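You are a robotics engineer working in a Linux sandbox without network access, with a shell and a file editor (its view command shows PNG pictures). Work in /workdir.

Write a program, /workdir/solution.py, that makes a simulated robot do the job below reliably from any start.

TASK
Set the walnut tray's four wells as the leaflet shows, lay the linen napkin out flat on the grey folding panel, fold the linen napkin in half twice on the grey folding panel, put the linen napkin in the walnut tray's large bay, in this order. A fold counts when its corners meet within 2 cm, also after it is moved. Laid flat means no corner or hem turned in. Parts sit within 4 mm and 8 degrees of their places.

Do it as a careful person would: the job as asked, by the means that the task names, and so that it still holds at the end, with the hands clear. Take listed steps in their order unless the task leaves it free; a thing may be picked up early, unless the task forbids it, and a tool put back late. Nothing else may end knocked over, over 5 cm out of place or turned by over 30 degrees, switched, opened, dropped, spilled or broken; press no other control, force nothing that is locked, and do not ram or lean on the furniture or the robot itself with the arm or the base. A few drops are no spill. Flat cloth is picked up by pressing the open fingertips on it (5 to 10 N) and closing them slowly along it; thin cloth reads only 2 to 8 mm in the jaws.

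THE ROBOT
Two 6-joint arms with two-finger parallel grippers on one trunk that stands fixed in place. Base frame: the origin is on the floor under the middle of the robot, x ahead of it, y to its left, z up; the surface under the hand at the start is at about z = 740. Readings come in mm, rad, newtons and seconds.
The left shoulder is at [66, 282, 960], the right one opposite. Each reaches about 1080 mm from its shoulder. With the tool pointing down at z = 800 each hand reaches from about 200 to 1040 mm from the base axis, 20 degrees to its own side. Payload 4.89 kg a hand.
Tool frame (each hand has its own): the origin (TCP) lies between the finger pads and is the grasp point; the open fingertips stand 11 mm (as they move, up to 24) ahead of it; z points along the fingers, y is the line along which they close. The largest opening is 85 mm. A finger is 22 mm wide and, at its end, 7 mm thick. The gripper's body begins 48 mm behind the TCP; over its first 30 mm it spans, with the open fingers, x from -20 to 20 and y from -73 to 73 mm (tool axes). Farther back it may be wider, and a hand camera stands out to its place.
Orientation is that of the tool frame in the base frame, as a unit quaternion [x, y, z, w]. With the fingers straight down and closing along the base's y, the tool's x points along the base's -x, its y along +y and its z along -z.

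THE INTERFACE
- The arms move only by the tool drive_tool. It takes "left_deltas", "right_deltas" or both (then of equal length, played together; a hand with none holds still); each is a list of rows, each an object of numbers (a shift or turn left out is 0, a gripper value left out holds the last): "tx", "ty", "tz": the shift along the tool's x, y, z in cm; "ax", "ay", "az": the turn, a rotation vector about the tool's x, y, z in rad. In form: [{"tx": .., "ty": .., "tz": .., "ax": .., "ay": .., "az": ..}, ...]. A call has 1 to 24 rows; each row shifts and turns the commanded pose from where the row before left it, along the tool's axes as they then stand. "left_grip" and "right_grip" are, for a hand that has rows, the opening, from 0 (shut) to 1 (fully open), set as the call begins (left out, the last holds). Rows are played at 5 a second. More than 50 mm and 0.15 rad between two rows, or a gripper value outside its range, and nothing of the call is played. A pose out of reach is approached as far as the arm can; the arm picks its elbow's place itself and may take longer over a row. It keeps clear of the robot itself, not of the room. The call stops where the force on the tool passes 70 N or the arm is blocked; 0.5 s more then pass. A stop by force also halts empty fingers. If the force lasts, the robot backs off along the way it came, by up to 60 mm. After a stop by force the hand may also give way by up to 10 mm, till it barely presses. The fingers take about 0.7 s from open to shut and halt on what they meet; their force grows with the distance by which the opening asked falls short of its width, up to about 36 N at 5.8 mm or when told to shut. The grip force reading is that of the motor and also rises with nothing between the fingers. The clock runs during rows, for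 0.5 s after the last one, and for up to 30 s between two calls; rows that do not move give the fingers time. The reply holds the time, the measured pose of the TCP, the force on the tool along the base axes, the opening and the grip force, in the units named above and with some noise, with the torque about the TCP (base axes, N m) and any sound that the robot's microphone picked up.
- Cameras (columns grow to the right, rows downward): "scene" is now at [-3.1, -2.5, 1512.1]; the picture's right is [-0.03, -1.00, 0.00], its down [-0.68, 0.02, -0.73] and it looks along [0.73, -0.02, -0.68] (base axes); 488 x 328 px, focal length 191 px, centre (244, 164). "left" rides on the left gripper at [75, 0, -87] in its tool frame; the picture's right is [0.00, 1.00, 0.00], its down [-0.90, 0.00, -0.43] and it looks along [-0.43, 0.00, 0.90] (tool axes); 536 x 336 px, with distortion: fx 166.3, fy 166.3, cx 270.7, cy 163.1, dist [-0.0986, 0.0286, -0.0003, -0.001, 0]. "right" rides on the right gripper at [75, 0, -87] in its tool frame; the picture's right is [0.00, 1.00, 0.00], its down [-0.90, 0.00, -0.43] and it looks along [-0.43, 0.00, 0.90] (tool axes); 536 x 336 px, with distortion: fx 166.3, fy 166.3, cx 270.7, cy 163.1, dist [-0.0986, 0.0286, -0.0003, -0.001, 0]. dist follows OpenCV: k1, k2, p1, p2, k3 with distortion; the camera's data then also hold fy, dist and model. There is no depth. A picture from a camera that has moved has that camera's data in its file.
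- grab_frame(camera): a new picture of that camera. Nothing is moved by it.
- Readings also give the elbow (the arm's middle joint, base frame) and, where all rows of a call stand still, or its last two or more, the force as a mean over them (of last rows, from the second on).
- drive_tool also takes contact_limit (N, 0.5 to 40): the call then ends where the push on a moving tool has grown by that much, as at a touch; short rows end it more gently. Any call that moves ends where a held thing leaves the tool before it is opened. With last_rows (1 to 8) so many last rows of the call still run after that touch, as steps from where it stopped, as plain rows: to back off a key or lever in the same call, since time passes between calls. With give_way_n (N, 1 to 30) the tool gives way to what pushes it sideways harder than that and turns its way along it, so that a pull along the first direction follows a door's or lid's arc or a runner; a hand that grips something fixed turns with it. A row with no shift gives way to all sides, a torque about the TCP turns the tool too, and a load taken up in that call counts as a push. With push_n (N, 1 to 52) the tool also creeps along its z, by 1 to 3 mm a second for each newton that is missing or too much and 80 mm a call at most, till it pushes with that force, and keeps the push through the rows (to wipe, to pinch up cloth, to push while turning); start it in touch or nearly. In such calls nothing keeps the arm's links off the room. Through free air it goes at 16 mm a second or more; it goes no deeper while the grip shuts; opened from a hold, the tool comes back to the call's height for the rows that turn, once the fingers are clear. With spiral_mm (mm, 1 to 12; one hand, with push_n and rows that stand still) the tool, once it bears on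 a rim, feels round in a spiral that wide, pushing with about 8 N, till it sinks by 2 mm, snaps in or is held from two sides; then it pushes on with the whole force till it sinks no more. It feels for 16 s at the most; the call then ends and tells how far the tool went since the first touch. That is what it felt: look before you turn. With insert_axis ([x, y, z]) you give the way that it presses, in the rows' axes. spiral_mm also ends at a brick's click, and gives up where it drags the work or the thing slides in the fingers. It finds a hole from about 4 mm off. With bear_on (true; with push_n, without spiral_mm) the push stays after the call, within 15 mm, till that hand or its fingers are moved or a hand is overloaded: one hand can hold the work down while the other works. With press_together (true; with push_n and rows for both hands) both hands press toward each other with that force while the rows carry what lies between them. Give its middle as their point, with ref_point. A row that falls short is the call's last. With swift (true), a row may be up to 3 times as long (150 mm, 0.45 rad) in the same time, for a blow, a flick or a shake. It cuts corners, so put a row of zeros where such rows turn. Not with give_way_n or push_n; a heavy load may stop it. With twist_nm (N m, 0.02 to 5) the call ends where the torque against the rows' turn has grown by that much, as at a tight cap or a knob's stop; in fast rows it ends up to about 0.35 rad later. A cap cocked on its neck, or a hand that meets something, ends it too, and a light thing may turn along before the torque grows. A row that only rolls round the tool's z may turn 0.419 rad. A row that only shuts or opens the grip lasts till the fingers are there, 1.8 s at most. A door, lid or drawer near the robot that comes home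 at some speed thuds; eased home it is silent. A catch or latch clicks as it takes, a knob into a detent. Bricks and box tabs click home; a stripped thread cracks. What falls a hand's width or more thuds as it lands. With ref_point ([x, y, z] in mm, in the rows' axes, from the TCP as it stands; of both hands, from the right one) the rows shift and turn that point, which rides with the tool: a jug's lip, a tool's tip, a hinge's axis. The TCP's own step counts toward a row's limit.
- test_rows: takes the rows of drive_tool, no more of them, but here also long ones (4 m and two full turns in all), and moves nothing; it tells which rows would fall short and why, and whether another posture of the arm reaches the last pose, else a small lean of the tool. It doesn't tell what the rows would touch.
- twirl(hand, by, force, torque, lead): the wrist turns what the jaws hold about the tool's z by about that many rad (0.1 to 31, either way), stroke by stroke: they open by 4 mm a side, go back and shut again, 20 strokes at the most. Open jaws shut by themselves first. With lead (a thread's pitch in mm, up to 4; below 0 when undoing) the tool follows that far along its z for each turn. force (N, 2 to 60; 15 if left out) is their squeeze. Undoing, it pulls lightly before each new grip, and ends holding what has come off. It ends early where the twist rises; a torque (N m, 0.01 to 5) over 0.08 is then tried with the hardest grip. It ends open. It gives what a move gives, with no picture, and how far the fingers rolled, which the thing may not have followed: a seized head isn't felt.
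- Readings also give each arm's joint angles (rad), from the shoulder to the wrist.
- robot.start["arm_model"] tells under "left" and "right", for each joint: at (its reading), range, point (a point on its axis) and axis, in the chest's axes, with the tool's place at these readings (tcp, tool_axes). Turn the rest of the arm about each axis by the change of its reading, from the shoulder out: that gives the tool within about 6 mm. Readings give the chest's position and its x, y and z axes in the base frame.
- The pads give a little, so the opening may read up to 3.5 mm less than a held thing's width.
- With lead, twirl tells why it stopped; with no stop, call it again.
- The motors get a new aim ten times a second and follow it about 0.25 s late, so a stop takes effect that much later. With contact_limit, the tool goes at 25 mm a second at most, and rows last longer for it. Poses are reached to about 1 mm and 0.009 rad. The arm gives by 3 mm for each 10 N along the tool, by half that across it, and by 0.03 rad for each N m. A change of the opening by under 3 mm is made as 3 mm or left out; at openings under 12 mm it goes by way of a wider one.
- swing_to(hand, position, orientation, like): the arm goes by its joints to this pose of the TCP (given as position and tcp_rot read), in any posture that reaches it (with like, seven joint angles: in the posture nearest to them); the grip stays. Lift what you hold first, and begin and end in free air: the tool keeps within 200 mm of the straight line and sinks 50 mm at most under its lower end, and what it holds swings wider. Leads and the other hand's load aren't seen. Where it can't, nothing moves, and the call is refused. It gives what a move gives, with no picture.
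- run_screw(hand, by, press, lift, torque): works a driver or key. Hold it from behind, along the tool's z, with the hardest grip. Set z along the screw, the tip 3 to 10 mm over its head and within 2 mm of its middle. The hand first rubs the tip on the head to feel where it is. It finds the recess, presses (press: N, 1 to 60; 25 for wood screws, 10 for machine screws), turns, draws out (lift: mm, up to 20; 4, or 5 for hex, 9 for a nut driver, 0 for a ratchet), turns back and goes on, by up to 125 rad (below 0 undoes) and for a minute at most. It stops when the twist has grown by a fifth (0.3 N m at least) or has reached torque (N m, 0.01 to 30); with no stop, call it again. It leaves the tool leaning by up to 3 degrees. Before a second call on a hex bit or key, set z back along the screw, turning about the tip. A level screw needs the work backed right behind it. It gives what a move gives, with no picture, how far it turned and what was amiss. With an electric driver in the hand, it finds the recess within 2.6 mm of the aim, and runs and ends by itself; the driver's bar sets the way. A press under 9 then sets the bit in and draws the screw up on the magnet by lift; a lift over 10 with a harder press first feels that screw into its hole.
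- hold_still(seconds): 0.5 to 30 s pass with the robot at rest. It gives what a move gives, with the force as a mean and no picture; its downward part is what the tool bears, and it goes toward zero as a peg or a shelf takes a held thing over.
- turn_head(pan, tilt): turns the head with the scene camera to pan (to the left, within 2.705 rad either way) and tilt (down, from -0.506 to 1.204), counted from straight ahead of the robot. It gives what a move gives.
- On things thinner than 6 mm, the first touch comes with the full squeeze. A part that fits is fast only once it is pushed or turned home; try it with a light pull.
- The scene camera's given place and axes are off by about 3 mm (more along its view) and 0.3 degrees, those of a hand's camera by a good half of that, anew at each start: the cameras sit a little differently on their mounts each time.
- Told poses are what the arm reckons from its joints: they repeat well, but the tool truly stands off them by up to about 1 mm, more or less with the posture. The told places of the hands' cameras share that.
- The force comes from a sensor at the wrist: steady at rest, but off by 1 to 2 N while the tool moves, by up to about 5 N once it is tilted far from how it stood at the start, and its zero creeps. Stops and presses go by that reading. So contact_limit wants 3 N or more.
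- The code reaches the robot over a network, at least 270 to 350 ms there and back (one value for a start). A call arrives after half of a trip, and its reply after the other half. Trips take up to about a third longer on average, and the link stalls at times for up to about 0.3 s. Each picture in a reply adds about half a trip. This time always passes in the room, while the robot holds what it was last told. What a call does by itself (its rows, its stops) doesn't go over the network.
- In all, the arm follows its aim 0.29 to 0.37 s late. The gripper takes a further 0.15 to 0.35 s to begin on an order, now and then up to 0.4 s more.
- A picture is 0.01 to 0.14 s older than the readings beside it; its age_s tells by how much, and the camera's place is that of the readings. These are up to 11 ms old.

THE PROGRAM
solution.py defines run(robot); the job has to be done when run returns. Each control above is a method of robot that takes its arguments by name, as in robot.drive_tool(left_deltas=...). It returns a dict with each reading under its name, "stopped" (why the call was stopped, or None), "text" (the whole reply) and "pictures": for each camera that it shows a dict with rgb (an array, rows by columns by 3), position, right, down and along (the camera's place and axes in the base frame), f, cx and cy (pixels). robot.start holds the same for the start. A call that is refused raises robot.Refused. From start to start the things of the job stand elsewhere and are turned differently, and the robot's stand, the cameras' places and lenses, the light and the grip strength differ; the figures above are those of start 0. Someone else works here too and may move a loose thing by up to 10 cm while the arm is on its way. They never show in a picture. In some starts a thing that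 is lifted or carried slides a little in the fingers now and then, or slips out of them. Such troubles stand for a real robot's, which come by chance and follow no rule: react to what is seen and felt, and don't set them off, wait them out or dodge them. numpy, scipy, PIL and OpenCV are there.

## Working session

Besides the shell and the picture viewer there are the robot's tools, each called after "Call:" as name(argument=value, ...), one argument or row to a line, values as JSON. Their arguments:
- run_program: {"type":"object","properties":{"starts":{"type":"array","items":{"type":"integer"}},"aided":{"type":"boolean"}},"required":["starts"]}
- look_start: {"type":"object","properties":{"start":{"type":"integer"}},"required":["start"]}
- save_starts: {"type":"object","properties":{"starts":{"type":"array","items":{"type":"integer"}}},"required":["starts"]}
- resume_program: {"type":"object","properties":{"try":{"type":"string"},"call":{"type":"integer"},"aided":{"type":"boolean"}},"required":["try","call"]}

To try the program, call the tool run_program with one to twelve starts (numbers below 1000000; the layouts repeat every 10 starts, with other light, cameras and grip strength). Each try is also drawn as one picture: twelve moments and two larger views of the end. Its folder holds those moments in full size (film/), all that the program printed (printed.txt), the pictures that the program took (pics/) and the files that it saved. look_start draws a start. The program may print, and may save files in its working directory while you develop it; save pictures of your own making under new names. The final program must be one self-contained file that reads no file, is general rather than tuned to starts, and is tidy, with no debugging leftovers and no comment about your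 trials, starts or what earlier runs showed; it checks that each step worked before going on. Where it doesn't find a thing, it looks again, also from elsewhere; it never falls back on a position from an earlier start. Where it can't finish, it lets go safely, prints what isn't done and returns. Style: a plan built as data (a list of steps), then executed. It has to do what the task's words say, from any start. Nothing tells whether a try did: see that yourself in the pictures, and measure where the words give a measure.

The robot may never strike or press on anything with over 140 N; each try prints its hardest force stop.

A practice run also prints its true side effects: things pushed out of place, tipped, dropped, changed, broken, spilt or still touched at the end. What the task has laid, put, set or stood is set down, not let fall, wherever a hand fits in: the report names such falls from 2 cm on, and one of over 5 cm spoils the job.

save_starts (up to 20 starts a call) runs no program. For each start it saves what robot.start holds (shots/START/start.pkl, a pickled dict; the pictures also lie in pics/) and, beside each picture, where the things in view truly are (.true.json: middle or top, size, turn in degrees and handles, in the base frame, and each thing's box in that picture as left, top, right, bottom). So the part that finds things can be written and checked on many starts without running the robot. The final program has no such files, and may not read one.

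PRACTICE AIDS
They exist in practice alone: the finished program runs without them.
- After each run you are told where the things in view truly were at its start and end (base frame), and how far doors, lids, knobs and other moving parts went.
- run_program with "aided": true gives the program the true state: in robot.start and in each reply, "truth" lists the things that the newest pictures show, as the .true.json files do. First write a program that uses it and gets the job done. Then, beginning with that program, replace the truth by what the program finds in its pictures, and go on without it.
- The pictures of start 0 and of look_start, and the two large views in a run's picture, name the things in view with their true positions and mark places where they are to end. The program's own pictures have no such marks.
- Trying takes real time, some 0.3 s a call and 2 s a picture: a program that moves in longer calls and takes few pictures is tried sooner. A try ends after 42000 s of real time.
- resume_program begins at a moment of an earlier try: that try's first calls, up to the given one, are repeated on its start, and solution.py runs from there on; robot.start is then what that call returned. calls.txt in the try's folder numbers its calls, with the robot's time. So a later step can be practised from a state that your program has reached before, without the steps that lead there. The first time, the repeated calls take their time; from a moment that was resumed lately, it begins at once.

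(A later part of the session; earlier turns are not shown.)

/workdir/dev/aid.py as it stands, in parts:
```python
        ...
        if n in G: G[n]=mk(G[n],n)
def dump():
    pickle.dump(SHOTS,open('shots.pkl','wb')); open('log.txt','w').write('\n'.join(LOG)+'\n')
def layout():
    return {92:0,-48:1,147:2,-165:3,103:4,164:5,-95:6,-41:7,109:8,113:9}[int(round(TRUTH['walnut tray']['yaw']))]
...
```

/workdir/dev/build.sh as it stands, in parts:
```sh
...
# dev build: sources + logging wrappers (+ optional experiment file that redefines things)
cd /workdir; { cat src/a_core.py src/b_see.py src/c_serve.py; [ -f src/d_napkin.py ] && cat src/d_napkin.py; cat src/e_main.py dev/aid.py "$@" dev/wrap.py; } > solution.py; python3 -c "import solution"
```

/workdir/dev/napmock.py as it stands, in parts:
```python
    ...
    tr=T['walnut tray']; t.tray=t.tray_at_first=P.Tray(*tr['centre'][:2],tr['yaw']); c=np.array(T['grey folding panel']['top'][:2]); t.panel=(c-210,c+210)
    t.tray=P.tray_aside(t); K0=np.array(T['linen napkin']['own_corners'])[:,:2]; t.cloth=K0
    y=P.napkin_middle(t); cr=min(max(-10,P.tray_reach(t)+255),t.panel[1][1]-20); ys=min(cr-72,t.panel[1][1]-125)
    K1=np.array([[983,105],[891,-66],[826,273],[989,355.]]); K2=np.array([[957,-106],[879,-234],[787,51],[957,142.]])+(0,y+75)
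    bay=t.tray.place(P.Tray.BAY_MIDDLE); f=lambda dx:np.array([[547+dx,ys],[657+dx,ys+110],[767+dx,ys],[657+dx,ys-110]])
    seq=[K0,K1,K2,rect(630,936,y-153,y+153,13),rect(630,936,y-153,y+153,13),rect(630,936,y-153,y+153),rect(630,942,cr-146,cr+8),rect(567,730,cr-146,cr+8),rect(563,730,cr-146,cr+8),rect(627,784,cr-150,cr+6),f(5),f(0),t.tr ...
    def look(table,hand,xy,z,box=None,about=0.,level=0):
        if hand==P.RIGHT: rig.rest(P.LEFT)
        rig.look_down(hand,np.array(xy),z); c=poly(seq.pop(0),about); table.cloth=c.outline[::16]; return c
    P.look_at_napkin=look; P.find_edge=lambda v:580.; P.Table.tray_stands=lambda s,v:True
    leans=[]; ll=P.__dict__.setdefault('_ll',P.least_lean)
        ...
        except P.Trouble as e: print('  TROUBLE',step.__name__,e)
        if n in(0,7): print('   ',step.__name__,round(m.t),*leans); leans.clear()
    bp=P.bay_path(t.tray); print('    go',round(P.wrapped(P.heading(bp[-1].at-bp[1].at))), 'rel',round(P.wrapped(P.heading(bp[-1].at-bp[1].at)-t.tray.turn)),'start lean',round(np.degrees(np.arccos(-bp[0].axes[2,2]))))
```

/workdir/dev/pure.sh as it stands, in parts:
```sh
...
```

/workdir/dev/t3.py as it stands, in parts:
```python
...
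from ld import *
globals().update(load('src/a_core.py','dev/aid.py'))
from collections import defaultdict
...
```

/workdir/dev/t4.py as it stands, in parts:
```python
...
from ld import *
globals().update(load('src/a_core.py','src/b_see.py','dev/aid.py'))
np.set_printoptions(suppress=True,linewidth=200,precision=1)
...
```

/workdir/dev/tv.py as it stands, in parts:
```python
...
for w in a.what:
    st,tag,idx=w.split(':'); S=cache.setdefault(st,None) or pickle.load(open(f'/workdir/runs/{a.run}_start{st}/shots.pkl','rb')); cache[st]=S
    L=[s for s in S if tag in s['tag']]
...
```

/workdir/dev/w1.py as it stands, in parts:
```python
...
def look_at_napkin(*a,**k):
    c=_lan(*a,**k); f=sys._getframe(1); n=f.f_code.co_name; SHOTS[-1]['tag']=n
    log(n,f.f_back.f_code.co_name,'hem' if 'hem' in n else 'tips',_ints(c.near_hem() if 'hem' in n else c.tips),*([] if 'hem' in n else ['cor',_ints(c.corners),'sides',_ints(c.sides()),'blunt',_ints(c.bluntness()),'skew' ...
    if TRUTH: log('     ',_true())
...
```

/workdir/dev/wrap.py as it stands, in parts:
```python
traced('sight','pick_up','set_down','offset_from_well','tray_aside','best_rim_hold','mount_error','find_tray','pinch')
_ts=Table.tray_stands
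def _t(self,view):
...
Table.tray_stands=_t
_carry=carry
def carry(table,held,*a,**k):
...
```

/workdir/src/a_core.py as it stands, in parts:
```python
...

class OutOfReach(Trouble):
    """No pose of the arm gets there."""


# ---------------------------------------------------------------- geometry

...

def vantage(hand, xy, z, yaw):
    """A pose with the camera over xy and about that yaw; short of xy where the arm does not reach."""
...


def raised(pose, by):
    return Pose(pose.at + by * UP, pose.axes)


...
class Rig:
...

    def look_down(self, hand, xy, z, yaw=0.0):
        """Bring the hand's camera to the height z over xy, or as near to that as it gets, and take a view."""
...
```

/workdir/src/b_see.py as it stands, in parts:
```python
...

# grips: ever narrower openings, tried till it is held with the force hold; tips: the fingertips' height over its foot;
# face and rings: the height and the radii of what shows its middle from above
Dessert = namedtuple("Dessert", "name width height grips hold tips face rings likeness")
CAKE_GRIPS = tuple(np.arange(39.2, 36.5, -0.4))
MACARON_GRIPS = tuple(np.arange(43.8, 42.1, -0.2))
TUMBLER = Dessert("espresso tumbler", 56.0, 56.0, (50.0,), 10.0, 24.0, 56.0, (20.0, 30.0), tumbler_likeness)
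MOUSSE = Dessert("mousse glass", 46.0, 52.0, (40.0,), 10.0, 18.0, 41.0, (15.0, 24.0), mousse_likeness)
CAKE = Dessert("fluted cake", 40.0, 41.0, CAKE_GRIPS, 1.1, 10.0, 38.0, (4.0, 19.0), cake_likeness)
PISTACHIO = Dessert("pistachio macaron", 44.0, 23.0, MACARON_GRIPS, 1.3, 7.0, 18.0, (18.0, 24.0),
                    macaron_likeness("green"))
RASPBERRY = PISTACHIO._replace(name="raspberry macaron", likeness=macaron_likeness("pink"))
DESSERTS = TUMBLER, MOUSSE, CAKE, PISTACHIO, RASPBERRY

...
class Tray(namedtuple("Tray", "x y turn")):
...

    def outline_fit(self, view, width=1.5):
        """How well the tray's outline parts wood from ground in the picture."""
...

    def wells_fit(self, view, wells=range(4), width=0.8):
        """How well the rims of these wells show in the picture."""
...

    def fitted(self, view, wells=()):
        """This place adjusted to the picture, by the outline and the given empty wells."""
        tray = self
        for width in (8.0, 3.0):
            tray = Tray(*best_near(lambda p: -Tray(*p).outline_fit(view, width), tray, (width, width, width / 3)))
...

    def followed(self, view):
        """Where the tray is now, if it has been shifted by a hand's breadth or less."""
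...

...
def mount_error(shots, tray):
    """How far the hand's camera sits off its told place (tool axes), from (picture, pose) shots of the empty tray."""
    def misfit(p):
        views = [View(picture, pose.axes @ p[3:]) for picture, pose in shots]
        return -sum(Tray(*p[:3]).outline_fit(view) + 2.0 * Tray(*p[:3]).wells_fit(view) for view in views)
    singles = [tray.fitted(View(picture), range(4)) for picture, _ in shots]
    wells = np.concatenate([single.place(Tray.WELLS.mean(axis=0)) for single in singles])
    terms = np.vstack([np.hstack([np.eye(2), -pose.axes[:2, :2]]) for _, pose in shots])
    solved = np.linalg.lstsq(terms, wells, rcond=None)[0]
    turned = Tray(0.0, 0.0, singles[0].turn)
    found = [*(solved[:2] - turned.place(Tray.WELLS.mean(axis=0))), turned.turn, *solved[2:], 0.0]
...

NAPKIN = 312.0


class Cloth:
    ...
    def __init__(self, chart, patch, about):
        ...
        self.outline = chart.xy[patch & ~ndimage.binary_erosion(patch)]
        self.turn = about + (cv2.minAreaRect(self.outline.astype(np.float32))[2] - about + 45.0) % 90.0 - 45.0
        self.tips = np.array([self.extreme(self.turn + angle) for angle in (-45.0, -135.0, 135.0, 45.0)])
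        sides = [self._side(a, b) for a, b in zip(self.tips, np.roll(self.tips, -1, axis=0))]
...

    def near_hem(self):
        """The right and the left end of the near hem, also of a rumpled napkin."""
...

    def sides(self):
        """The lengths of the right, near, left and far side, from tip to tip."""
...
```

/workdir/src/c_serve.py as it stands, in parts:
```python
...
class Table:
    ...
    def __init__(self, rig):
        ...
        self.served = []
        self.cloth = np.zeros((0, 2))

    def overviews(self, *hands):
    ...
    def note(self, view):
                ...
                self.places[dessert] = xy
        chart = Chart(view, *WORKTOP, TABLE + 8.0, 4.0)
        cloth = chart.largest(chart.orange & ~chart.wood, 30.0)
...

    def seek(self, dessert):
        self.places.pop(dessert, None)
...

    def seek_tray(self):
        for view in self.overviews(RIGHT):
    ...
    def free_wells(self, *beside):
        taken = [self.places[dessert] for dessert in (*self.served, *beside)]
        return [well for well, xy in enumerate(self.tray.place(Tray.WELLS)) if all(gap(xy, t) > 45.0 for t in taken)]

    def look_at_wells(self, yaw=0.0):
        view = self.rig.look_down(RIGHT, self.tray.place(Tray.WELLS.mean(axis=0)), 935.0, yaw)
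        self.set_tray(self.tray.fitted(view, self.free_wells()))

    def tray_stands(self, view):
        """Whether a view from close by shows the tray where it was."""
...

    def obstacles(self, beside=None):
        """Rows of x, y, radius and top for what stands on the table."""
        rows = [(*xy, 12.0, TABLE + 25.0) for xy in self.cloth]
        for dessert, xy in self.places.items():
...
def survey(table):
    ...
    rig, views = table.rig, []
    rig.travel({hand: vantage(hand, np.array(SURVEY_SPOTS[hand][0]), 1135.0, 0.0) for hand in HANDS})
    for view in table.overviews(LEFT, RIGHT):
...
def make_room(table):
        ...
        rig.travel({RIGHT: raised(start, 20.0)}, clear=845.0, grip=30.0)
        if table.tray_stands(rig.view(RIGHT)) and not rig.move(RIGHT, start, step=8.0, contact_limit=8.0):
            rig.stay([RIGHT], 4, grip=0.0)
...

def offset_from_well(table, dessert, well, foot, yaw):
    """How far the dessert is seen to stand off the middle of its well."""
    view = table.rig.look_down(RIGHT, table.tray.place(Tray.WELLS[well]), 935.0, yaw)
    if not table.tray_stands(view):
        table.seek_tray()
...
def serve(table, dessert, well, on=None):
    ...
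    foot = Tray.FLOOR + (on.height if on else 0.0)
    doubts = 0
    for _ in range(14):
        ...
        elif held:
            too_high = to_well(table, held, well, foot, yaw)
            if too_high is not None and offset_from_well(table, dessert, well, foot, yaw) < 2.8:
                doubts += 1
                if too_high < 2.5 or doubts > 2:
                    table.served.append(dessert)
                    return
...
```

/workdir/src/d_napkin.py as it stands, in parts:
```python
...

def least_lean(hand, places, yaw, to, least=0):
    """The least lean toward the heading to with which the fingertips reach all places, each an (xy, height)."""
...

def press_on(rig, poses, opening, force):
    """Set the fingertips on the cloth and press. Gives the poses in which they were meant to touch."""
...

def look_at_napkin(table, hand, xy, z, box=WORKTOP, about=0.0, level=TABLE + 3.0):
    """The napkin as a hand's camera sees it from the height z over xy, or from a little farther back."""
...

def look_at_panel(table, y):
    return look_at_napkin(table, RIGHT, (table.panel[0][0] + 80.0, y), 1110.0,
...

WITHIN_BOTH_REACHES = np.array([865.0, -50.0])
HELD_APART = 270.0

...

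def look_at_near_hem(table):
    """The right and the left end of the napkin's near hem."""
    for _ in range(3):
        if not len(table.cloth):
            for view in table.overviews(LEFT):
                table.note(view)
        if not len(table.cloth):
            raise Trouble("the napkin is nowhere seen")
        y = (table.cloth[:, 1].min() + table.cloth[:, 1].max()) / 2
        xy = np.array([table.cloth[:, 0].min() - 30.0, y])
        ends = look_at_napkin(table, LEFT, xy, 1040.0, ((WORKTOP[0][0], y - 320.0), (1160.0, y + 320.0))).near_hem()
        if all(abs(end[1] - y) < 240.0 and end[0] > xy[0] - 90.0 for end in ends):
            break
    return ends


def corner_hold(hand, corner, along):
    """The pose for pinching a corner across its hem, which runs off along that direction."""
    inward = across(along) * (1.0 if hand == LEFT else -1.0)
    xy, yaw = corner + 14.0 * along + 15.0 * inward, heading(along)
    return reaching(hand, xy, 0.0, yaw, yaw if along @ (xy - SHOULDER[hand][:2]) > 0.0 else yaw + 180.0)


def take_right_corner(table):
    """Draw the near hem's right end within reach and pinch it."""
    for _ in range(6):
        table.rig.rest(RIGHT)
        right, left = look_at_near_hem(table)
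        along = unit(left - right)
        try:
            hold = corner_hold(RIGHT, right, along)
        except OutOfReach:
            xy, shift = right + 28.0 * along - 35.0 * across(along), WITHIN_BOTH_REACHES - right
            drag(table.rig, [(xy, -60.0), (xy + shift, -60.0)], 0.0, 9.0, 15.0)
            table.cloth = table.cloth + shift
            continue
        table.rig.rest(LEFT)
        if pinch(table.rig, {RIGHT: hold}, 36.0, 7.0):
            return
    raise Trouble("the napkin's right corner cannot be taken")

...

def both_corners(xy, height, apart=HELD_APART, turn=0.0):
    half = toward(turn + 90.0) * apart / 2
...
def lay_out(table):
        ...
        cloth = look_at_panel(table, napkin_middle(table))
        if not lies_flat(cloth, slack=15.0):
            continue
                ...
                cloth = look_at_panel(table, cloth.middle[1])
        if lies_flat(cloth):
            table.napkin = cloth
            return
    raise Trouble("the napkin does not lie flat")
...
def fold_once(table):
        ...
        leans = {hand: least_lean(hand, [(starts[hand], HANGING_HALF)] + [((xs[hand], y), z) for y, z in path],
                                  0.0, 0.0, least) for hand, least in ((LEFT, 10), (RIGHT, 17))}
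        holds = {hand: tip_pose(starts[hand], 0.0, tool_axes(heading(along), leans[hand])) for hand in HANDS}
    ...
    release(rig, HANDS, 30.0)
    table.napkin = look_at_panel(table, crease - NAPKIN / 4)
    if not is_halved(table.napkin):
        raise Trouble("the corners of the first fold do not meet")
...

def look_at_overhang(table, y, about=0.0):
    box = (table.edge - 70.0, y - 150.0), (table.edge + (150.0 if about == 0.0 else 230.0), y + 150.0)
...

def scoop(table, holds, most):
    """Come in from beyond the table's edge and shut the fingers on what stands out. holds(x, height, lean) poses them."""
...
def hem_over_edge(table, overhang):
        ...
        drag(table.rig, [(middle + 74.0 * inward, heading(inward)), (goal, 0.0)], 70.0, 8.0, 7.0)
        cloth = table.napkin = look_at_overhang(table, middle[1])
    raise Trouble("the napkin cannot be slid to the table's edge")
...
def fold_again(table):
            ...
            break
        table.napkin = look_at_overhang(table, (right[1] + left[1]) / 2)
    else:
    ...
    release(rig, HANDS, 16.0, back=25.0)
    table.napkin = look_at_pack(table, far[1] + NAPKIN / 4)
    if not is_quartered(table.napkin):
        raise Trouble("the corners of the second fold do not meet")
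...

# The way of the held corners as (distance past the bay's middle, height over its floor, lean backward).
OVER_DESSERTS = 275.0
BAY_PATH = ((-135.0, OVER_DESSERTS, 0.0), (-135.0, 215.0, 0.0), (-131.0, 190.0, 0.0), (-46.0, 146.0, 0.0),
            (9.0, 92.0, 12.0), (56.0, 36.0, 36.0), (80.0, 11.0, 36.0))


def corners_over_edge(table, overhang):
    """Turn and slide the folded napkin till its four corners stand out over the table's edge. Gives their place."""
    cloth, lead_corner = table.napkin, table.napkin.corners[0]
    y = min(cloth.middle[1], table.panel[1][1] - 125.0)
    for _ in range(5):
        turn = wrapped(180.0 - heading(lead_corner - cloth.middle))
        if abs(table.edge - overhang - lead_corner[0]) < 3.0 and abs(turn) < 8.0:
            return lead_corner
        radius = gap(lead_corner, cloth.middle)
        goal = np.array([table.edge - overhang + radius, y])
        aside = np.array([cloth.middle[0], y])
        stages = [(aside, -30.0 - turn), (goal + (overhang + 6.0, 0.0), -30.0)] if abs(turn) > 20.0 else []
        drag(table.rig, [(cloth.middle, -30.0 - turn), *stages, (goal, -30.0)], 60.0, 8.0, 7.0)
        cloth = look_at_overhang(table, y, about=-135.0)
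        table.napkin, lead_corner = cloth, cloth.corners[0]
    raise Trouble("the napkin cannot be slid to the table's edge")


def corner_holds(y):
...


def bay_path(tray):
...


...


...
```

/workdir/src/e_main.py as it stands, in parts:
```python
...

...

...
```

```bash
cd /workdir && cp -r src tmp/src_036 && python3 - <<'E'
import re
def sub(f,old,new,count=1):
    s=open(f).read(); assert s.count(old)>=1,(f,old[:60]); assert count!=1 or s.count(old)==1,(f,old[:60],s.count(old)); open(f,'w').write(s.replace(old,new))
def between(f,a,b,new):
    s=open(f).read(); i=s.index(a); j=s.index(b,i) if b else len(s); open(f,'w').write(s[:i]+new+s[j:])
A,B,C,D,E_='src/a_core.py','src/b_see.py','src/c_serve.py','src/d_napkin.py','src/e_main.py'
# --- core
between(A,'def vantage(','def raised(','''def vantage(hand, xy, z, yaw=None):
    """A pose with the camera over xy, or short of it where the arm does not reach.

    The hand faces ahead; given a yaw, it faces as near to that as lets it reach.
    """
    inward = unit(SHOULDER[hand][:2] - xy[:2])
    yaws = [0.0] if yaw is None else [yaw + turn for turn in sorted(range(-170, 181, 10), key=abs)]
    for short, axes in itertools.product(np.arange(0.0, 600.0, 15.0), map(tool_axes, yaws)):
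        pose = Pose(point(xy[:2] + short * inward, z) - axes @ CAMERA_ON_TOOL, axes)
        if reaches(hand, pose) and pose.at[0] < FARTHEST:
            return pose
    raise Trouble("no place to look from")


''')
sub(A,'def look_down(self, hand, xy, z, yaw=0.0):','def look_down(self, hand, xy, z, yaw=None):')
sub(A,'''

class OutOfReach(Trouble):
    """No pose of the arm gets there."""
''','')
# --- seeing
between(B,'# grips: ever narrower','DESSERTS = ','''# grips: ever narrower openings, tried till it is held with the force hold; tips: the fingertips' height over its foot;
# play: how far off the middle it can stand in its well; face and rings: the height and radii of what shows its middle
Dessert = namedtuple("Dessert", "name width height grips hold tips play face rings likeness")
CAKE_GRIPS = tuple(np.arange(39.2, 36.5, -0.4))
MACARON_GRIPS = tuple(np.arange(43.8, 42.1, -0.2))
TUMBLER = Dessert("espresso tumbler", 56.0, 56.0, (50.0,), 10.0, 24.0, 2.6, 56.0, (20.0, 30.0), tumbler_likeness)
MOUSSE = Dessert("mousse glass", 46.0, 52.0, (40.0,), 10.0, 18.0, 2.4, 41.0, (15.0, 24.0), mousse_likeness)
CAKE = Dessert("fluted cake", 40.0, 41.0, CAKE_GRIPS, 1.1, 10.0, 1.6, 38.0, (4.0, 19.0), cake_likeness)
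PISTACHIO = Dessert("pistachio macaron", 44.0, 23.0, MACARON_GRIPS, 1.3, 7.0, 2.8, 18.0, (18.0, 24.0),
                    macaron_likeness("green"))
RASPBERRY = PISTACHIO._replace(name="raspberry macaron", likeness=macaron_likeness("pink"))
''')
between(B,'    def outline_fit(self','    def wells_fit(','''    def _beside_outline(self, view, width):
        """The picture's colours that far inside and outside the tray's outline."""
        share = np.linspace(-0.95, 0.95, 50)
        normals = np.repeat([[1.0, 0.0], [-1.0, 0.0], [0.0, 1.0], [0.0, -1.0]], len(share), axis=0)
        edge = (normals + np.tile(share, 4)[:, None] * abs(normals[:, ::-1])) * self.HALF
        wall_shows = np.sum((self.local(view.origin) - edge) * normals, -1) > 0.0
        z = np.where(wall_shows, TABLE, np.where(edge[:, 1] > self.BAY_FROM, self.RIM, self.BOARD))
        return [Colours(sample(view, point(self.place(edge + side * normals), z))) for side in (-width, width)]

    def shows_in(self, view):
        """Whether the picture shows the tray at this place."""
        inner, outer = self._beside_outline(view, 7.0)
        agreeing, against = np.sum(inner.wood & outer.seen & ~outer.wood), np.sum(outer.wood | inner.table)
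        return agreeing > max(20, 2.4 * against)

    def outline_fit(self, view, width=1.5):
        """How well the tray's outline parts wood from ground in the picture."""
        inner, outer = self._beside_outline(view, width)
        step = np.clip(inner.warmth, -0.1, 0.4) - np.clip(outer.warmth, -0.1, 0.4)
        usable = inner.seen & outer.seen & ~(inner.neutral & outer.neutral & (inner.light + outer.light < 150.0))
        return np.sum(step * usable) / max(usable.sum(), 60)

''')
between(B,'''        tray = self
        for width in (8.0, 3.0):''','    def followed(','''        def misfit(p):
            return -Tray(*p).outline_fit(view) - 2.0 * Tray(*p).wells_fit(view, wells)
        rough = self
        for width in (8.0, 3.0):
            rough = best_near(lambda p: -Tray(*p).outline_fit(view, width), rough, (width, width, width / 3))
        return Tray(*min((best_near(misfit, start, (1.0, 1.0, 0.4)) for start in (self, rough)), key=misfit))

''')
between(B,'    def near_hem(self):','    def sides(self):','''    def near_corners(self):
        """The right and the left end of the near hem, also of a rumpled napkin."""
        return [Corner(tip, unit(self.outline[np.linalg.norm(self.outline - tip, axis=1) < 32.0].mean(axis=0) - tip))
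                for tip in (self.extreme(-145.0), self.extreme(140.0))]

''')
sub(B,'NAPKIN = 312.0\n','NAPKIN = 312.0\nCorner = namedtuple("Corner", "tip inward")\n')
sub(B,'self.turn = about + (','turn = about + (')
sub(B,'self.extreme(self.turn + angle)','self.extreme(turn + angle)')
# --- serving
sub(C,"        self.cloth = np.zeros((0, 2))\n","")
between(C,'        chart = Chart(view, *WORKTOP, TABLE + 8.0, 4.0)','    def seek(self','''        cloth = find_cloth(view, *WORKTOP, TABLE + 8.0)
        if cloth is not None and cloth.area > 0.2 * NAPKIN ** 2:
            self.napkin = cloth

''')
sub(C,'''    def seek_tray(self):''','''    def seek_napkin(self):
        self.napkin = None
        for view in self.overviews(LEFT, RIGHT):
            self.note(view)
            if self.napkin is not None:
                return
        raise Trouble("the napkin is nowhere seen")

    def seek_tray(self):''')
sub(C,'''    def look_at_wells(self, yaw=0.0):
        view = self.rig.look_down(RIGHT, self.tray.place(Tray.WELLS.mean(axis=0)), 935.0, yaw)''','''    def look_at_wells(self):
        view = self.rig.look_down(RIGHT, self.tray.place(Tray.WELLS.mean(axis=0)), 935.0, yaw=0.0)''')
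between(C,'    def tray_stands(','    def obstacles(','')
sub(C,'rows = [(*xy, 12.0, TABLE + 25.0) for xy in self.cloth]','rows = [(*xy, 8.0, TABLE + 25.0) for xy in self.napkin.outline[::12]] if self.napkin else []')
sub(C,'vantage(hand, np.array(SURVEY_SPOTS[hand][0]), 1135.0, 0.0)','vantage(hand, np.array(SURVEY_SPOTS[hand][0]), 1135.0)')
sub(C,'table.tray_stands(','table.tray.shows_in(',3)
between(C,'def offset_from_well(','    doubts = 0','''def offset_from_well(table, dessert, well, foot):
    """How far the dessert is seen to stand off the middle of its well."""
    yaw, _ = well_approach(table.tray, dessert, well)
    view = table.rig.look_down(RIGHT, table.tray.place(Tray.WELLS[well]), 935.0, yaw)
    if not table.tray.shows_in(view):
        table.seek_tray()
        view = table.rig.look_down(RIGHT, table.tray.place(Tray.WELLS[well]), 935.0, yaw)
    xy = spot(view, dessert, foot, near=table.places[dessert])
    if xy is None:
        return math.inf
    table.set_tray(table.tray.fitted(view, table.free_wells(xy)))
    table.places[dessert] = middle(view, dessert, xy, foot)
    return gap(table.places[dessert], table.tray.place(Tray.WELLS[well]))


def footing(on):
    return Tray.FLOOR + (on.height if on else 0.0)


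def serve(table, dessert, well, on=None):
    """Set a dessert into a well, or on the dessert in it. Where it cannot go straight, it goes by way of the panel."""
''')
sub(C,'''            too_high = to_well(table, held, well, foot, yaw)
            if too_high is not None and offset_from_well(table, dessert, well, foot, yaw) < 2.8:
                doubts += 1
                if too_high < 2.5 or doubts > 2:
''','''            too_high = to_well(table, held, well, footing(on), yaw)
            offset = math.inf if too_high is None else offset_from_well(table, dessert, well, footing(on))
            if offset < 2.8:
                doubts += 1
                if too_high < 2.5 and offset < dessert.play or doubts > 2:
''')
sub(C,'''        taken = [self.places[dessert] for dessert in (*self.served, *beside)]''','''        taken = [*(self.places[dessert] for dessert in self.served), *beside]''')
open(C,'a').write('''

def look_over_wells(table, setting):
    """See that the uppermost dessert of each well still sits in its place, and set it anew if not."""
    table.rig.rest(LEFT)
    for dessert, well, on in {place[1]: place for place in setting}.values():
        if all(offset_from_well(table, dessert, well, footing(on)) > 4.0 for _ in range(2)):
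            table.served.remove(dessert)
            serve(table, dessert, well, on)
''')
between(E_,'# The wells count','def let_go_safely','''# Each dessert with its well and what it stands on. The wells count from the left for someone who has them in front of
# the bay, as on the leaflet.
SETTING = [(TUMBLER, 0, None), (MOUSSE, 1, None), (CAKE, 2, None), (PISTACHIO, 3, None), (RASPBERRY, 3, PISTACHIO)]

PLAN = [
    ("look over the table", survey, ()),
    ("make room on the panel", make_room, ()),
    *((f"set the {dessert.name} in well {well + 1}", serve, (dessert, well, on)) for dessert, well, on in SETTING),
    ("look over the wells", look_over_wells, (SETTING,)),
    ("lay the napkin out flat on the panel", lay_out, ()),
    ("fold the napkin in half", fold_once, ()),
    ("fold the napkin in half again", fold_again, ()),
    ("put the napkin in the large bay", put_in_bay, ()),
    ("look over the wells once more", look_over_wells, (SETTING,)),
]


''')
# --- napkin
between(D,'def least_lean(','def press_on(','''def least_lean(hand, places, axes, to, least=0):
    """The least lean toward the heading to with which the fingertips reach all places, each an (xy, height)."""
    for lean in range(least, 61):
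        if all(reaches(hand, tip_pose(xy, height, tipped(axes, lean, to))) for xy, height in places):
            return lean
    raise Trouble("the napkin is out of reach")


def reaching(hand, xy, height, yaw, to=None):
    """The most upright pose with the fingertips over xy; unless told otherwise it leans away from the shoulder."""
    to = heading(xy - SHOULDER[hand][:2]) if to is None else to
    lean = least_lean(hand, [(xy, height), (xy, height + 40.0)], tool_axes(yaw), to)
    return tip_pose(xy, height, tipped(tool_axes(yaw), lean, to))


''')
sub(D,'''                                  0.0, 0.0, least) for''','''                                  tool_axes(0.0), 0.0, least) for''')
between(D,'def look_at_napkin(','def look_at_panel(','''def look_at_napkin(table, hand, xy, z, box, about=0.0, level=TABLE + 3.0):
    """The napkin as a hand's camera sees it from the height z over xy, or from a little farther back."""
    table.rig.rest(other(hand))
    for back in (0.0, 40.0):
        cloth = find_cloth(table.rig.look_down(hand, np.array(xy) - (back, 0.0), z + back), *box, level, about)
        if cloth is not None:
            table.napkin = cloth
            return cloth
    table.seek_napkin()
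    return table.napkin


''')
sub(D,'WITHIN_BOTH_REACHES = np.array([865.0, -50.0])\n','')
between(D,'def look_at_near_hem(','def both_corners(','''def look_at_near_hem(table):
    """The right and the left corner of the napkin's near hem."""
    if table.napkin is None:
        table.seek_napkin()
    for _ in range(3):
        low, high = table.napkin.outline.min(axis=0), table.napkin.outline.max(axis=0)
        x, y = low[0] - 10.0, (low[1] + high[1]) / 2
        box = (WORKTOP[0][0], y - 320.0), (1160.0, y + 320.0)
        corners = look_at_napkin(table, LEFT, (x, y), 1040.0, box).near_corners()
        if all(abs(corner.tip[1] - y) < 250.0 and corner.tip[0] > x - 90.0 for corner in corners):
            break
    return corners


def draw_onto_panel(table, corner):
    """Slide the napkin by its near right corner: sideways onto the panel, then nearer. That straightens its hem."""
    (near, _), (_, left) = table.panel
    start = corner.tip + 40.0 * corner.inward
    goal = np.array([min(start[0], near + 200.0), min(start[1] - 70.0, left - 110.0)])
    goal[1] = max(goal[1], tray_reach(table) + 70.0)
    places = [start, np.array([start[0], min(start[1], left + 10.0)]), goal]
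    drag(table.rig, [(xy, -60.0) for xy in places], 0.0, 9.0, 15.0)
    table.napkin.outline += goal - start


def corner_hold(hand, corner):
    """The pose for pinching a near corner across the near hem."""
    yaw = heading(corner.inward) + (45.0 if hand == RIGHT else -45.0)
    return reaching(hand, corner.tip + 20.5 * corner.inward, 0.0, yaw)


def take_near_corners(table):
    for attempt in range(7):
        right, left = look_at_near_hem(table)
        straight = abs(gap(right.tip, left.tip) - NAPKIN) < 22.0
        if right.tip[1] > table.panel[1][1] - 100.0 or not straight and attempt < 3:
            draw_onto_panel(table, right)
        elif pinch(table.rig, {LEFT: corner_hold(LEFT, left), RIGHT: corner_hold(RIGHT, right)}, 36.0, 7.0):
            return
    raise Trouble("the napkin's near corners cannot be taken")


''')
sub(D,'''        take_right_corner(table)
        take_left_corner(table)
''','''        take_near_corners(table)
''')
sub(D,'if not lies_flat(cloth, slack=15.0):','if not lies_flat(cloth, slack=30.0):')
sub(D,'''        if lies_flat(cloth):
            table.napkin = cloth
            return''','''        if lies_flat(cloth):
            return''')
sub(D,'''    table.napkin = look_at_panel(table, crease - NAPKIN / 4)
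    if not is_halved(table.napkin):''','''    if not is_halved(look_at_panel(table, crease - NAPKIN / 4)):''')
between(D,'def look_at_overhang(','def scoop(','''def look_at_overhang(table, y, depth=150.0, about=0.0):
    """The napkin's part that lies within that depth of the table's edge."""
    box = (table.edge - 70.0, y - 150.0), (table.edge + depth, y + 150.0)
    return look_at_napkin(table, RIGHT, (table.edge + 40.0, y), 1020.0, box, about, TABLE + 1.0)


''')
sub(D,'cloth = table.napkin = look_at_overhang(table, middle[1])','cloth = look_at_overhang(table, middle[1])')
sub(D,'table.napkin = look_at_overhang(table, (right[1] + left[1]) / 2)','look_at_overhang(table, (right[1] + left[1]) / 2)')
sub(D,'''    table.napkin = look_at_pack(table, far[1] + NAPKIN / 4)
    if not is_quartered(table.napkin):''','''    if not is_quartered(look_at_pack(table, far[1] + NAPKIN / 4)):''')
between(D,'# The way of the held corners as (distance past','def corner_holds(','''OVER_DESSERTS = 275.0

# The way of the held corners as (distance past the bay's middle, height over its floor, lean backward).
BAY_PATH = ((0.0, OVER_DESSERTS, 0.0), (-90.0, 220.0, 0.0), (-130.0, 204.0, 0.0), (-128.0, 190.0, 0.0),
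            (-46.0, 146.0, 0.0), (9.0, 92.0, 12.0), (56.0, 36.0, 36.0), (80.0, 11.0, 36.0))


def look_at_corners(table, y):
    """The folded napkin with its four corners toward the robot; these count as its first corner."""
    return look_at_overhang(table, y, 230.0, -135.0)


def corners_over_edge(table, overhang):
    """Turn and slide the folded napkin till its four corners stand out over the table's edge. Gives their place."""
    cloth = table.napkin
    y = min(cloth.middle[1], table.panel[1][1] - 125.0)
    for _ in range(5):
        corner = cloth.corners[0]
        turn = wrapped(180.0 - heading(corner - cloth.middle))
        if abs(table.edge - overhang - corner[0]) < 3.0 and abs(turn) < 8.0:
            return corner
        goal = np.array([table.edge - overhang + gap(corner, cloth.middle), y])
        aside = np.array([cloth.middle[0], y])
        stages = [(aside, -30.0 - turn), (goal + (overhang + 6.0, 0.0), -30.0)] if abs(turn) > 20.0 else []
        drag(table.rig, [(cloth.middle, -30.0 - turn), *stages, (goal, -30.0)], 60.0, 8.0, 7.0)
        cloth = look_at_corners(table, y)
    raise Trouble("the napkin cannot be slid to the table's edge")


''')
between(D,'def bay_path(','def lies_in_bay(','''def bay_path(tray):
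    """The poses for laying the napkin into the bay along that diagonal on which it hangs straightest."""
    middle, options = tray.place(np.add(Tray.BAY_MIDDLE, (0.0, 9.0))), []
    for way in tray.turn + np.arange(45.0, 360.0, 90.0):
        if abs(wrapped(way)) > 89.0:
            poses, strain = [], 0.0
            for past, height, lean in BAY_PATH:
                xy, height = middle + past * toward(way), height + Tray.FLOOR - TABLE
                axes, outward = tipped(tool_axes(way + 90.0), -lean, way), heading(xy - SHOULDER[RIGHT][:2])
                more = least_lean(RIGHT, [(xy, height)], axes, outward)
                poses.append(tip_pose(xy, height, tipped(axes, more, outward)))
                strain = max(strain, more)
            options.append((strain + 0.05 * abs(wrapped(way + 160.0)), poses))
    return min(options, key=lambda option: option[0])[1]


''')
sub(D,'table.napkin = look_at_overhang(table, corner[1], about=-135.0)','look_at_corners(table, corner[1])')
sub(D,'table.tray_stands(view)','table.tray.shows_in(view)')
sub(D,'''        path = bay_path(table.tray)
        lead(rig, [{RIGHT: path[0]}], 25.0, settle=4)''','''        lead(rig, [{RIGHT: bay_path(table.tray)[0]}], 25.0, settle=4)''')
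between(D,'    table.napkin = look_at_napkin(table, RIGHT, bay',None,'''    cloth = look_at_napkin(table, RIGHT, bay - (20.0, 0.0), 1040.0, (bay - 170.0, bay + 170.0), table.tray.turn,
                           Tray.FLOOR + 6.0)
    if not (lies_in_bay(table.tray, cloth) and is_quartered(cloth, slack=10.0)):
        raise Trouble("the napkin does not lie folded in the bay")
''')
# --- dev
between('dev/wrap.py','_ts=Table.tray_stands','_carry=carry','''_ts=Tray.shows_in
def _t(self,view):
    r=_ts(self,view)
    if not r: log('tray_stands False')
    return r
Tray.shows_in=_t
''')
sub('dev/w1.py',"_ints(c.near_hem() if 'hem' in n else c.tips)","_ints([[*k.tip,heading(k.inward)] for k in c.near_corners()] if 'hem' in n else c.tips)")
sub('dev/aid.py',"    pickle.dump(SHOTS,open('shots.pkl','wb'));","    [pickle.dump(SHOTS[i:i+45],open(f'shots{i//45}.pkl','wb')) for i in range(0,len(SHOTS),45)];")
E
cat dev/mock.py; grep -n "shots.pkl" dev/*.py | cut -d: -f1 | sort -u | tr '\n' ' '; ls -la runs/036*/shots.pkl
```

```text
"""kinematic mock: python3 dev/mock.py [layouts]; catches python errors, reach problems"""
import sys,pickle,json,glob,os,copy,numpy as np,runpy
from scipy.spatial.transform import Rotation as Rot
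class Refused(Exception): pass
class Mock:
    Refused=Refused
    def __init__(s,n,G):
        s.G=G; s.start=pickle.load(open(f'/workdir/shots/{n}/start.pkl','rb'))
        s.T=json.load(open(glob.glob(f'/workdir/shots/{n}/pics/*scene*.true.json')[0]))['things']; s.start['truth']=s.T
        s.st={k:v for k,v in s.start.items() if k not in('pictures',)}; s.t=0; s.n=0; s.warn=set()
    def drive_tool(s,**a):
        json.dumps(a); s.n+=1; L=set()
        for h in('left','right'):
            if h+'_deltas' not in a: continue
            rows=a[h+'_deltas']; assert 1<=len(rows)<=24; L.add(len(rows))
            p=np.array(s.st[h+'_position']); R=Rot.from_quat(s.st[h+'_tcp_rot']).as_matrix()
            for r in rows:
                d=np.array([r.get(k,0) for k in('tx','ty','tz')])*10; w=np.array([r.get(k,0) for k in('ax','ay','az')])
                assert np.linalg.norm(d)<=50.01 and np.linalg.norm(w)<=.1501,(d,w)
                p=p+R@d; R=R@Rot.from_rotvec(w).as_matrix()
                sp=s.G['posture'](h,s.G['Pose'](p,R))
                if (sp[0]>811 or abs(sp[1])>173) and s.n not in s.warn: s.warn.add(s.n); print('  !!reach call',s.n,h,np.round(p),np.round(sp))
            s.st[h+'_position']=list(p); s.st[h+'_tcp_rot']=list(Rot.from_matrix(R).as_quat())
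            hd=s.__dict__.setdefault('held',{})
            if h in hd and a.get(h+'_grip',0)*85>hd[h]['size'][0]+4: hd.pop(h)
            if h in hd: hd[h]['centre'][:2]=[float(x) for x in p[:2]]; hd[h]['tilt']=0
            elif h+'_grip' in a and p[2]<830:
                for t in s.T:
                    if 'size' in t and 'centre' in t and t['size'][0]<60 and np.hypot(*(p[:2]-t['centre'][:2]))<10 and a[h+'_grip']*85<t['size'][0]: hd[h]=t
            if h+'_grip' in a: assert 0<=a[h+'_grip']<=1; s.st[h+'_opening']=max(a[h+'_grip']*85,2)
        assert len(L)==1; s.t+=L.pop()*.2+.85; s.st['clock']=s.t
        return dict(s.st)
    def grab_frame(s,camera):
        s.t+=.5; return dict(pictures={camera:s.start['pictures'][camera]},truth=copy.deepcopy(s.T),stopped=None)
    def __getattr__(s,k): return lambda **a: dict(s.st)
if __name__=='__main__':
    D='/workdir/tmp/m_start'+os.environ.get('V','0'); os.makedirs(D,exist_ok=True); G=runpy.run_path(os.environ.get('S','/workdir/solution.py')); os.chdir(D)
    import io,contextlib
    for n in [int(x) for x in sys.argv[1:]] or range(10):
        m=Mock(n,G); f=io.StringIO()
        with contextlib.redirect_stdout(f): G['run'](m)
        print(n,'calls',m.n,'t',round(m.t),*[l for l in f.getvalue().split('\n') if 'Error' in l or 'line' in l or ('!!' in l and 'V' not in os.environ)][:4])
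dev/ld.py dev/t22.py dev/t24.py dev/tv.py -rw-r--r-- 1 agent agent 29307439 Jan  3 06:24 runs/036_start640/shots.pkl
-rw-r--r-- 1 agent agent 30930146 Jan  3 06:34 runs/036_start641/shots.pkl
-rw-r--r-- 1 agent agent 24421893 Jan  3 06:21 runs/036_start642/shots.pkl
-rw-r--r-- 1 agent agent 27137153 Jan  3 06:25 runs/036_start643/shots.pkl
-rw-r--r-- 1 agent agent 31478308 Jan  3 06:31 runs/036_start645/shots.pkl
-rw-r--r-- 1 agent agent 24420694 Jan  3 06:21 runs/036_start646/shots.pkl
-rw-r--r-- 1 agent agent 29302567 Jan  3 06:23 runs/036_start647/shots.pkl
-rw-r--r-- 1 agent agent 26592801 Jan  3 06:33 runs/036_start648/shots.pkl
-rw-r--r-- 1 agent agent 31477028 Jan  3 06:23 runs/036_start649/shots.pkl
```

```bash
cd /workdir && python3 - <<'E'
def sub(f,old,new):
    s=open(f).read(); assert old in s,(f,old[:50]); open(f,'w').write(s.replace(old,new))
sub('dev/aid.py',"def dump():\n","def dump():\n    for s in SHOTS: s['pic']=dict(s['pic'],rgb=cv2.imencode('.png',np.asarray(s['pic']['rgb']))[1].tobytes())\n")
open('dev/sh.py','w').write('''import glob,pickle,cv2,numpy as np
def shots(run,st):
    S=sum((pickle.load(open(f,'rb')) for f in sorted(glob.glob(f'/workdir/runs/{run}_start{st}/shots*.pkl'))),[])
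    for s in S:
        if isinstance(s['pic']['rgb'],bytes): s['pic']['rgb']=cv2.imdecode(np.frombuffer(s['pic']['rgb'],np.uint8),1)
    return S
def starts(run): return sorted(int(d.split('start')[1]) for d in glob.glob(f'/workdir/runs/{run}_start*'))
''')
sub('dev/tv.py',"pickle.load(open(f'/workdir/runs/{a.run}_start{st}/shots.pkl','rb'))","__import__('sh').shots(a.run,st)")
sub('dev/napmock.py',"t.cloth=K0","t.napkin=poly(K0)")
sub('dev/napmock.py',"K1=np.array([[983,105],[891,-66],[826,273],[989,355.]]);","K1=np.array([[983,-40],[785,-130],[870,168],[1040,205.]])+(0,t.panel[1][1]);")
sub('dev/napmock.py',"seq=[K0,K1,K2,","seq=[K0,K1,")
sub('dev/napmock.py',"table.cloth=c.outline[::16]","table.napkin=c")
sub('dev/napmock.py',"if hand==P.RIGHT: rig.rest(P.LEFT)","rig.rest(P.other(hand))")
sub('dev/napmock.py',"P.Table.tray_stands","P.Tray.shows_in")
sub('dev/napmock.py',"if n in(0,7): print('   ',step.__name__,round(m.t),*leans); leans.clear()","print('   ',step.__name__,round(m.t),*[l for l in leans if l[1:]!='0'],end=''); leans.clear()")
sub('dev/napmock.py',"-bp[0].axes[2,2]","-bp[2].axes[2,2]")
E
dev/pure.sh; python3 dev/napmock.py; cat > dev/t26.py <<'E'
import sys,time; sys.path[:0]=['/workdir/tmp','/workdir/dev']
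from pure import *; from sh import *
for st in starts('036'):
    S=shots('036',st)
    for s in [s for s in S if 'hem' in s['tag']][:2]+[s for s in S if 'overv' in s['tag']][:2]:
        K=np.array(s['truth']['linen napkin']['own_corners']); y=K[:,1].mean(); v=View(s['pic'],s['pose'][1]@s['err']); t=time.time()
        c=find_cloth(v,(520,y-320),(1160,y+320)) if 'hem' in s['tag'] else find_cloth(v,*WORKTOP,748.)
        if c is None: print(st,s['tag'][-4:],None); continue
        r,l=c.near_corners(); print(st,s['tag'][-4:],(r.tip-K[1,:2]).round(),round(heading(r.inward)+45),(l.tip-K[2,:2]).round(),round(heading(l.inward)+135),'hem',round(heading(K[2]-K[1])),f'area {c.area/NAPKIN**2:.2f} {time.time()-t:.1f}s')
E
python3 dev/t26.py
```

```text
L 0 tray [ 814. -429.   92.] corner [ 963. -296.] y -75 crease -10 left 110.0
    lay_out 98 r2 l24 r16 l44 r33 l40 r30 l16 r8 l6    fold_once 130 l10 r17  !!reach call 84 left [788.  -2. 838.] [814. -77.]
    fold_again 205    put_in_bay 285    go -133 rel 135 start lean 0
L 1 tray [ 846. -487.  -73.] corner [ 956. -320.] y -148 crease -10 left 10.0
    lay_out 98 l3 l4 l32 r12 l56 r30 l51 r27 l24 r5 l7 l13    fold_once 129 l10 r17  !!reach call 83 left [788.  -2. 838.] [814. -77.]
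    fold_again 203    put_in_bay 284 r11 r18 r17 r3 r6 r5 r11 r18 r17 r3 r6 r5    go -118 rel -45 start lean 6
L 2 tray [ 864. -489.  172.] corner [ 759. -319.] y -147 crease -10 left 10.0
    lay_out 98 l3 l4 l31 r12 l56 r30 l51 r27 l23 r5 l7 l13    fold_once 129 l10 r17  !!reach call 83 left [788.  -2. 838.] [814. -77.]
    fold_again 203    put_in_bay 285 r3 r8 r6 r3 r8 r7 r3 r8 r6 r3 r8 r7    go -143 rel 45 start lean 8
L 3 tray [ 772. -417. -165.] corner [ 856. -235.] y -63 crease 20 left 110.0
    lay_out 96 r2 l23 r16 l43 r34 l39 r31 l15 r8 l5    fold_once 128 l10 r17  !!reach call 84 left [788.  28. 880.] [812. -79.]
    fold_again 202    put_in_bay 283    go -120 rel 45 start lean 0
L 4 tray [ 831. -428.  103.] corner [ 952. -269.] y -75 crease -10 left 110.0
    lay_out 98 r2 l24 r16 l44 r33 l40 r30 l16 r8 l6    fold_once 131 l10 r17  !!reach call 84 left [788.  -2. 838.] [814. -77.]
    fold_again 205    put_in_bay 285    go -122 rel 135 start lean 0
L 5 tray [ 811. -616.  164.] corner [ 730. -433.] y -150 crease -10 left 10.0
    lay_out 98 l3 l10 l4 l32 r12 l57 r30 l51 r26 l24 r5 l7 l13    fold_once 129 l10 r17  !!reach call 83 left [788.  -2. 838.] [814. -77.]
    fold_again 203    put_in_bay 286 r1 r2 r1 r1 r2 r1    go -151 rel 45 start lean 1
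L 6 tray [ 848. -474.  -95.] corner [ 706. -333.] y -150 crease -10 left 10.0
    lay_out 98 l7 l12 l4 l32 r12 l57 r30 l51 r26 l24 r5 l7 l13    fold_once 129 l10 r17  !!reach call 83 left [788.  -2. 838.] [814. -77.]
    fold_again 203    put_in_bay 284 r9 r14 r12 r9 r14 r13 r9 r14 r12 r9 r14 r13    go -139 rel -44 start lean 14
L 7 tray [ 810. -479.  -66.] corner [ 899. -299.] y -127 crease -10 left 10.0
    lay_out 97 l3 l6 l4 l29 r13 l52 r31 l47 r27 l21 r5 l5 l11    fold_once 128 l10 r17  !!reach call 83 left [788.  -2. 838.] [814. -77.]
    fold_again 202    put_in_bay 283 r4 r11 r10 r4 r11 r10    go -111 rel -45 start lean 0
L 8 tray [ 816. -458.  109.] corner [ 920. -287.] y -75 crease -10 left 160.0
    lay_out 98 r8 l24 r16 l44 r33 l40 r30 l16 r8 l6    fold_once 130 l10 r17  !!reach call 84 left [788.  -2. 838.] [814. -77.]
    fold_again 205    put_in_bay 285    go -116 rel 135 start lean 0
L 9 tray [ 842. -484.  113.] corner [ 934. -306.] y -75 crease -10 left 160.0
    lay_out 98 l2 r8 l24 r16 l44 r33 l40 r30 l16 r8 l6    fold_once 131 l10 r17  !!reach call 84 left [788.  -2. 838.] [814. -77.]
    fold_again 205    put_in_bay 286 r1 r1    go -112 rel 135 start lean 0
640 _hem [3. 3.] 70 [-8.  9.] 98 hem 63 area 0.49 0.1s
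640 _hem [-2.  5.] 100 [ 0. -3.] 99 hem 101 area 0.65 0.1s
640 iews [ 81. -32.] 79 [  21. -128.] 95 hem 63 area 0.15 0.2s
640 iews None
641 _hem [ 4. -3.] 65 [ -2. -10.] 77 hem 64 area 0.50 0.1s
641 _hem [61. 84.] 99 [95. 32.] 109 hem 103 area 0.26 0.1s
641 iews [ 1. -3.] 65 [ -8. -15.] 76 hem 64 area 0.23 0.2s
641 iews None
642 _hem [1. 4.] 90 [ 3. -4.] 95 hem 86 area 0.43 0.1s
642 _hem [-28.  61.] 106 [ 3. -2.] 98 hem 105 area 0.50 0.1s
642 iews [ 79. -12.] 86 [101.  -4.] 99 hem 86 area 0.25 0.2s
642 iews [ 99. -14.] 78 [ 139. -187.] 77 hem 86 area 0.05 0.1s
643 _hem [-1. -1.] 68 [-8.  6.] 78 hem 59 area 0.46 0.1s
643 _hem [-21.  44.] 52 [ 4. -8.] 105 hem 110 area 0.41 0.1s
643 iews [ 69. -42.] 72 [ 43. -29.] 76 hem 59 area 0.20 0.2s
643 iews None
645 _hem [0. 0.] 83 [ 4. -4.] 95 hem 93 area 0.43 0.1s
645 _hem [-1.  3.] 99 [ 3. -4.] 95 hem 100 area 0.66 0.1s
645 iews [-1.  2.] 86 [ 1. -9.] 99 hem 93 area 0.25 0.2s
645 iews [91. -6.] 87 [152. -77.] 86 hem 93 area 0.09 0.1s
646 _hem [0. 1.] 74 [-1. -8.] 90 hem 82 area 0.51 0.1s
646 _hem [-37.  72.] 115 [ 2. -4.] 104 hem 110 area 0.50 0.1s
646 iews [-3.  4.] 74 [-6. -8.] 89 hem 82 area 0.40 0.2s
646 iews None
647 _hem [5. 8.] 69 [-1. -8.] 84 hem 71 area 0.44 0.1s
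647 _hem [-11.  61.] 92 [ 3. -5.] 103 hem 105 area 0.51 0.1s
647 iews [-2.  2.] 73 [-7. -7.] 80 hem 71 area 0.23 0.1s
647 iews [ 81. -54.] 75 [  21. -144.] 99 hem 71 area 0.13 0.1s
648 _hem [ 4. -2.] 60 [-3. -7.] 72 hem 60 area 0.47 0.1s
648 _hem [43. 83.] 86 [87. 35.] 115 hem 105 area 0.29 0.1s
648 iews [ 2. -4.] 59 [ -9. -17.] 82 hem 60 area 0.36 0.2s
648 iews None
649 _hem [ 3. -2.] 60 [10. -1.] 90 hem 78 area 0.38 0.1s
649 _hem [-3.  6.] 101 [ 2. -5.] 101 hem 103 area 0.68 0.1s
649 iews [-2. -2.] 63 [   7. -148.] 91 hem 78 area 0.20 0.2s
649 iews None
```

```bash
cd /workdir && cat > dev/t27.py <<'E'
import sys,time; sys.path[:0]=['/workdir/tmp','/workdir/dev']
from pure import *; from sh import *; from mont import mont
ims=[]
for run in('036','019','021'):
  for st in starts(run):
    S=[s for s in shots(run,st) if 'overv' in s['tag']][:2]
    if len(S)<2 or 'linen napkin' not in S[0]['truth']: continue
    v=View(S[0]['pic']); K=np.array(S[0]['truth']['linen napkin']['own_corners'])[:,:2]
    a,b=np.meshgrid(np.linspace(.15,.85,30),np.linspace(.25,.85,30)); P=(K[1]*(1-a[...,None])+K[2]*a[...,None])*(1-b[...,None])+(K[0]*(1-a[...,None])+K[3]*a[...,None])*b[...,None]
    c=Colours(sample(v,point(P,750.))); m=c.warmth>.2
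    t=S[1]['truth']['walnut tray']; t=Tray(*t['centre'][:2],t['yaw']); w=Colours(sample(View(S[1]['pic']),point(t.place(np.stack([(a-.5)*330,(b-.55)*480],-1)),750.))); n=w.warmth>.2
    f=lambda x,q:np.percentile(x,q).round(2)
    print(run,st,'napkin blue',f(c.blue[m],[50,95]),'hue',f(-c.blue[m]/c.red[m],[5,50]),'| tray blue',f(w.blue[n],[1,50]),'hue',f(-w.blue[n]/w.red[n],[50,99]))
E
python3 dev/t27.py
```

```text
036 640 napkin blue [-0.6  -0.23] hue [1.22 1.91] | tray blue [-0.23 -0.17] hue [0.75 1.03]
036 641 napkin blue [-0.72 -0.31] hue [1.38 2.12] | tray blue [-0.27 -0.19] hue [0.78 0.99]
036 642 napkin blue [-0.77 -0.34] hue [1.55 2.35] | tray blue [-0.25 -0.19] hue [0.81 1.03]
036 643 napkin blue [-0.69 -0.26] hue [1.24 2.  ] | tray blue [-0.27 -0.19] hue [0.82 1.03]
036 645 napkin blue [-0.78 -0.3 ] hue [1.39 2.21] | tray blue [-0.28 -0.22] hue [0.83 0.96]
036 646 napkin blue [-0.77 -0.27] hue [1.27 2.15] | tray blue [-0.25 -0.19] hue [0.77 0.94]
036 647 napkin blue [-0.74 -0.31] hue [1.33 2.11] | tray blue [-0.31 -0.22] hue [0.96 1.19]
036 648 napkin blue [-0.63 -0.3 ] hue [1.43 1.96] | tray blue [-0.26 -0.2 ] hue [0.82 0.97]
036 649 napkin blue [-0.59 -0.23] hue [1.25 1.91] | tray blue [-0.26 -0.2 ] hue [0.8  0.96]
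019 50 napkin blue [-0.6  -0.25] hue [1.3 2. ] | tray blue [-0.24 -0.17] hue [0.76 0.97]
019 51 napkin blue [-0.73 -0.3 ] hue [1.42 2.22] | tray blue [-0.25 -0.17] hue [0.76 1.04]
019 52 napkin blue [-0.79 -0.33] hue [1.48 2.31] | tray blue [-0.24 -0.15] hue [0.71 1.01]
019 53 napkin blue [-0.62 -0.26] hue [1.21 1.91] | tray blue [-0.26 -0.19] hue [0.82 1.08]
019 54 napkin blue [-0.71 -0.32] hue [1.4  2.03] | tray blue [-0.28 -0.21] hue [0.86 1.12]
019 55 napkin blue [-0.83 -0.32] hue [1.34 2.21] | tray blue [-0.28 -0.22] hue [0.85 0.98]
019 56 napkin blue [-0.75 -0.28] hue [1.34 2.12] | tray blue [-0.28 -0.21] hue [0.88 1.02]
019 58 napkin blue [-0.64 -0.3 ] hue [1.29 1.95] | tray blue [-0.25 -0.17] hue [0.74 0.94]
019 59 napkin blue [-0.62 -0.22] hue [1.27 1.9 ] | tray blue [-0.26 -0.19] hue [0.74 0.99]
```

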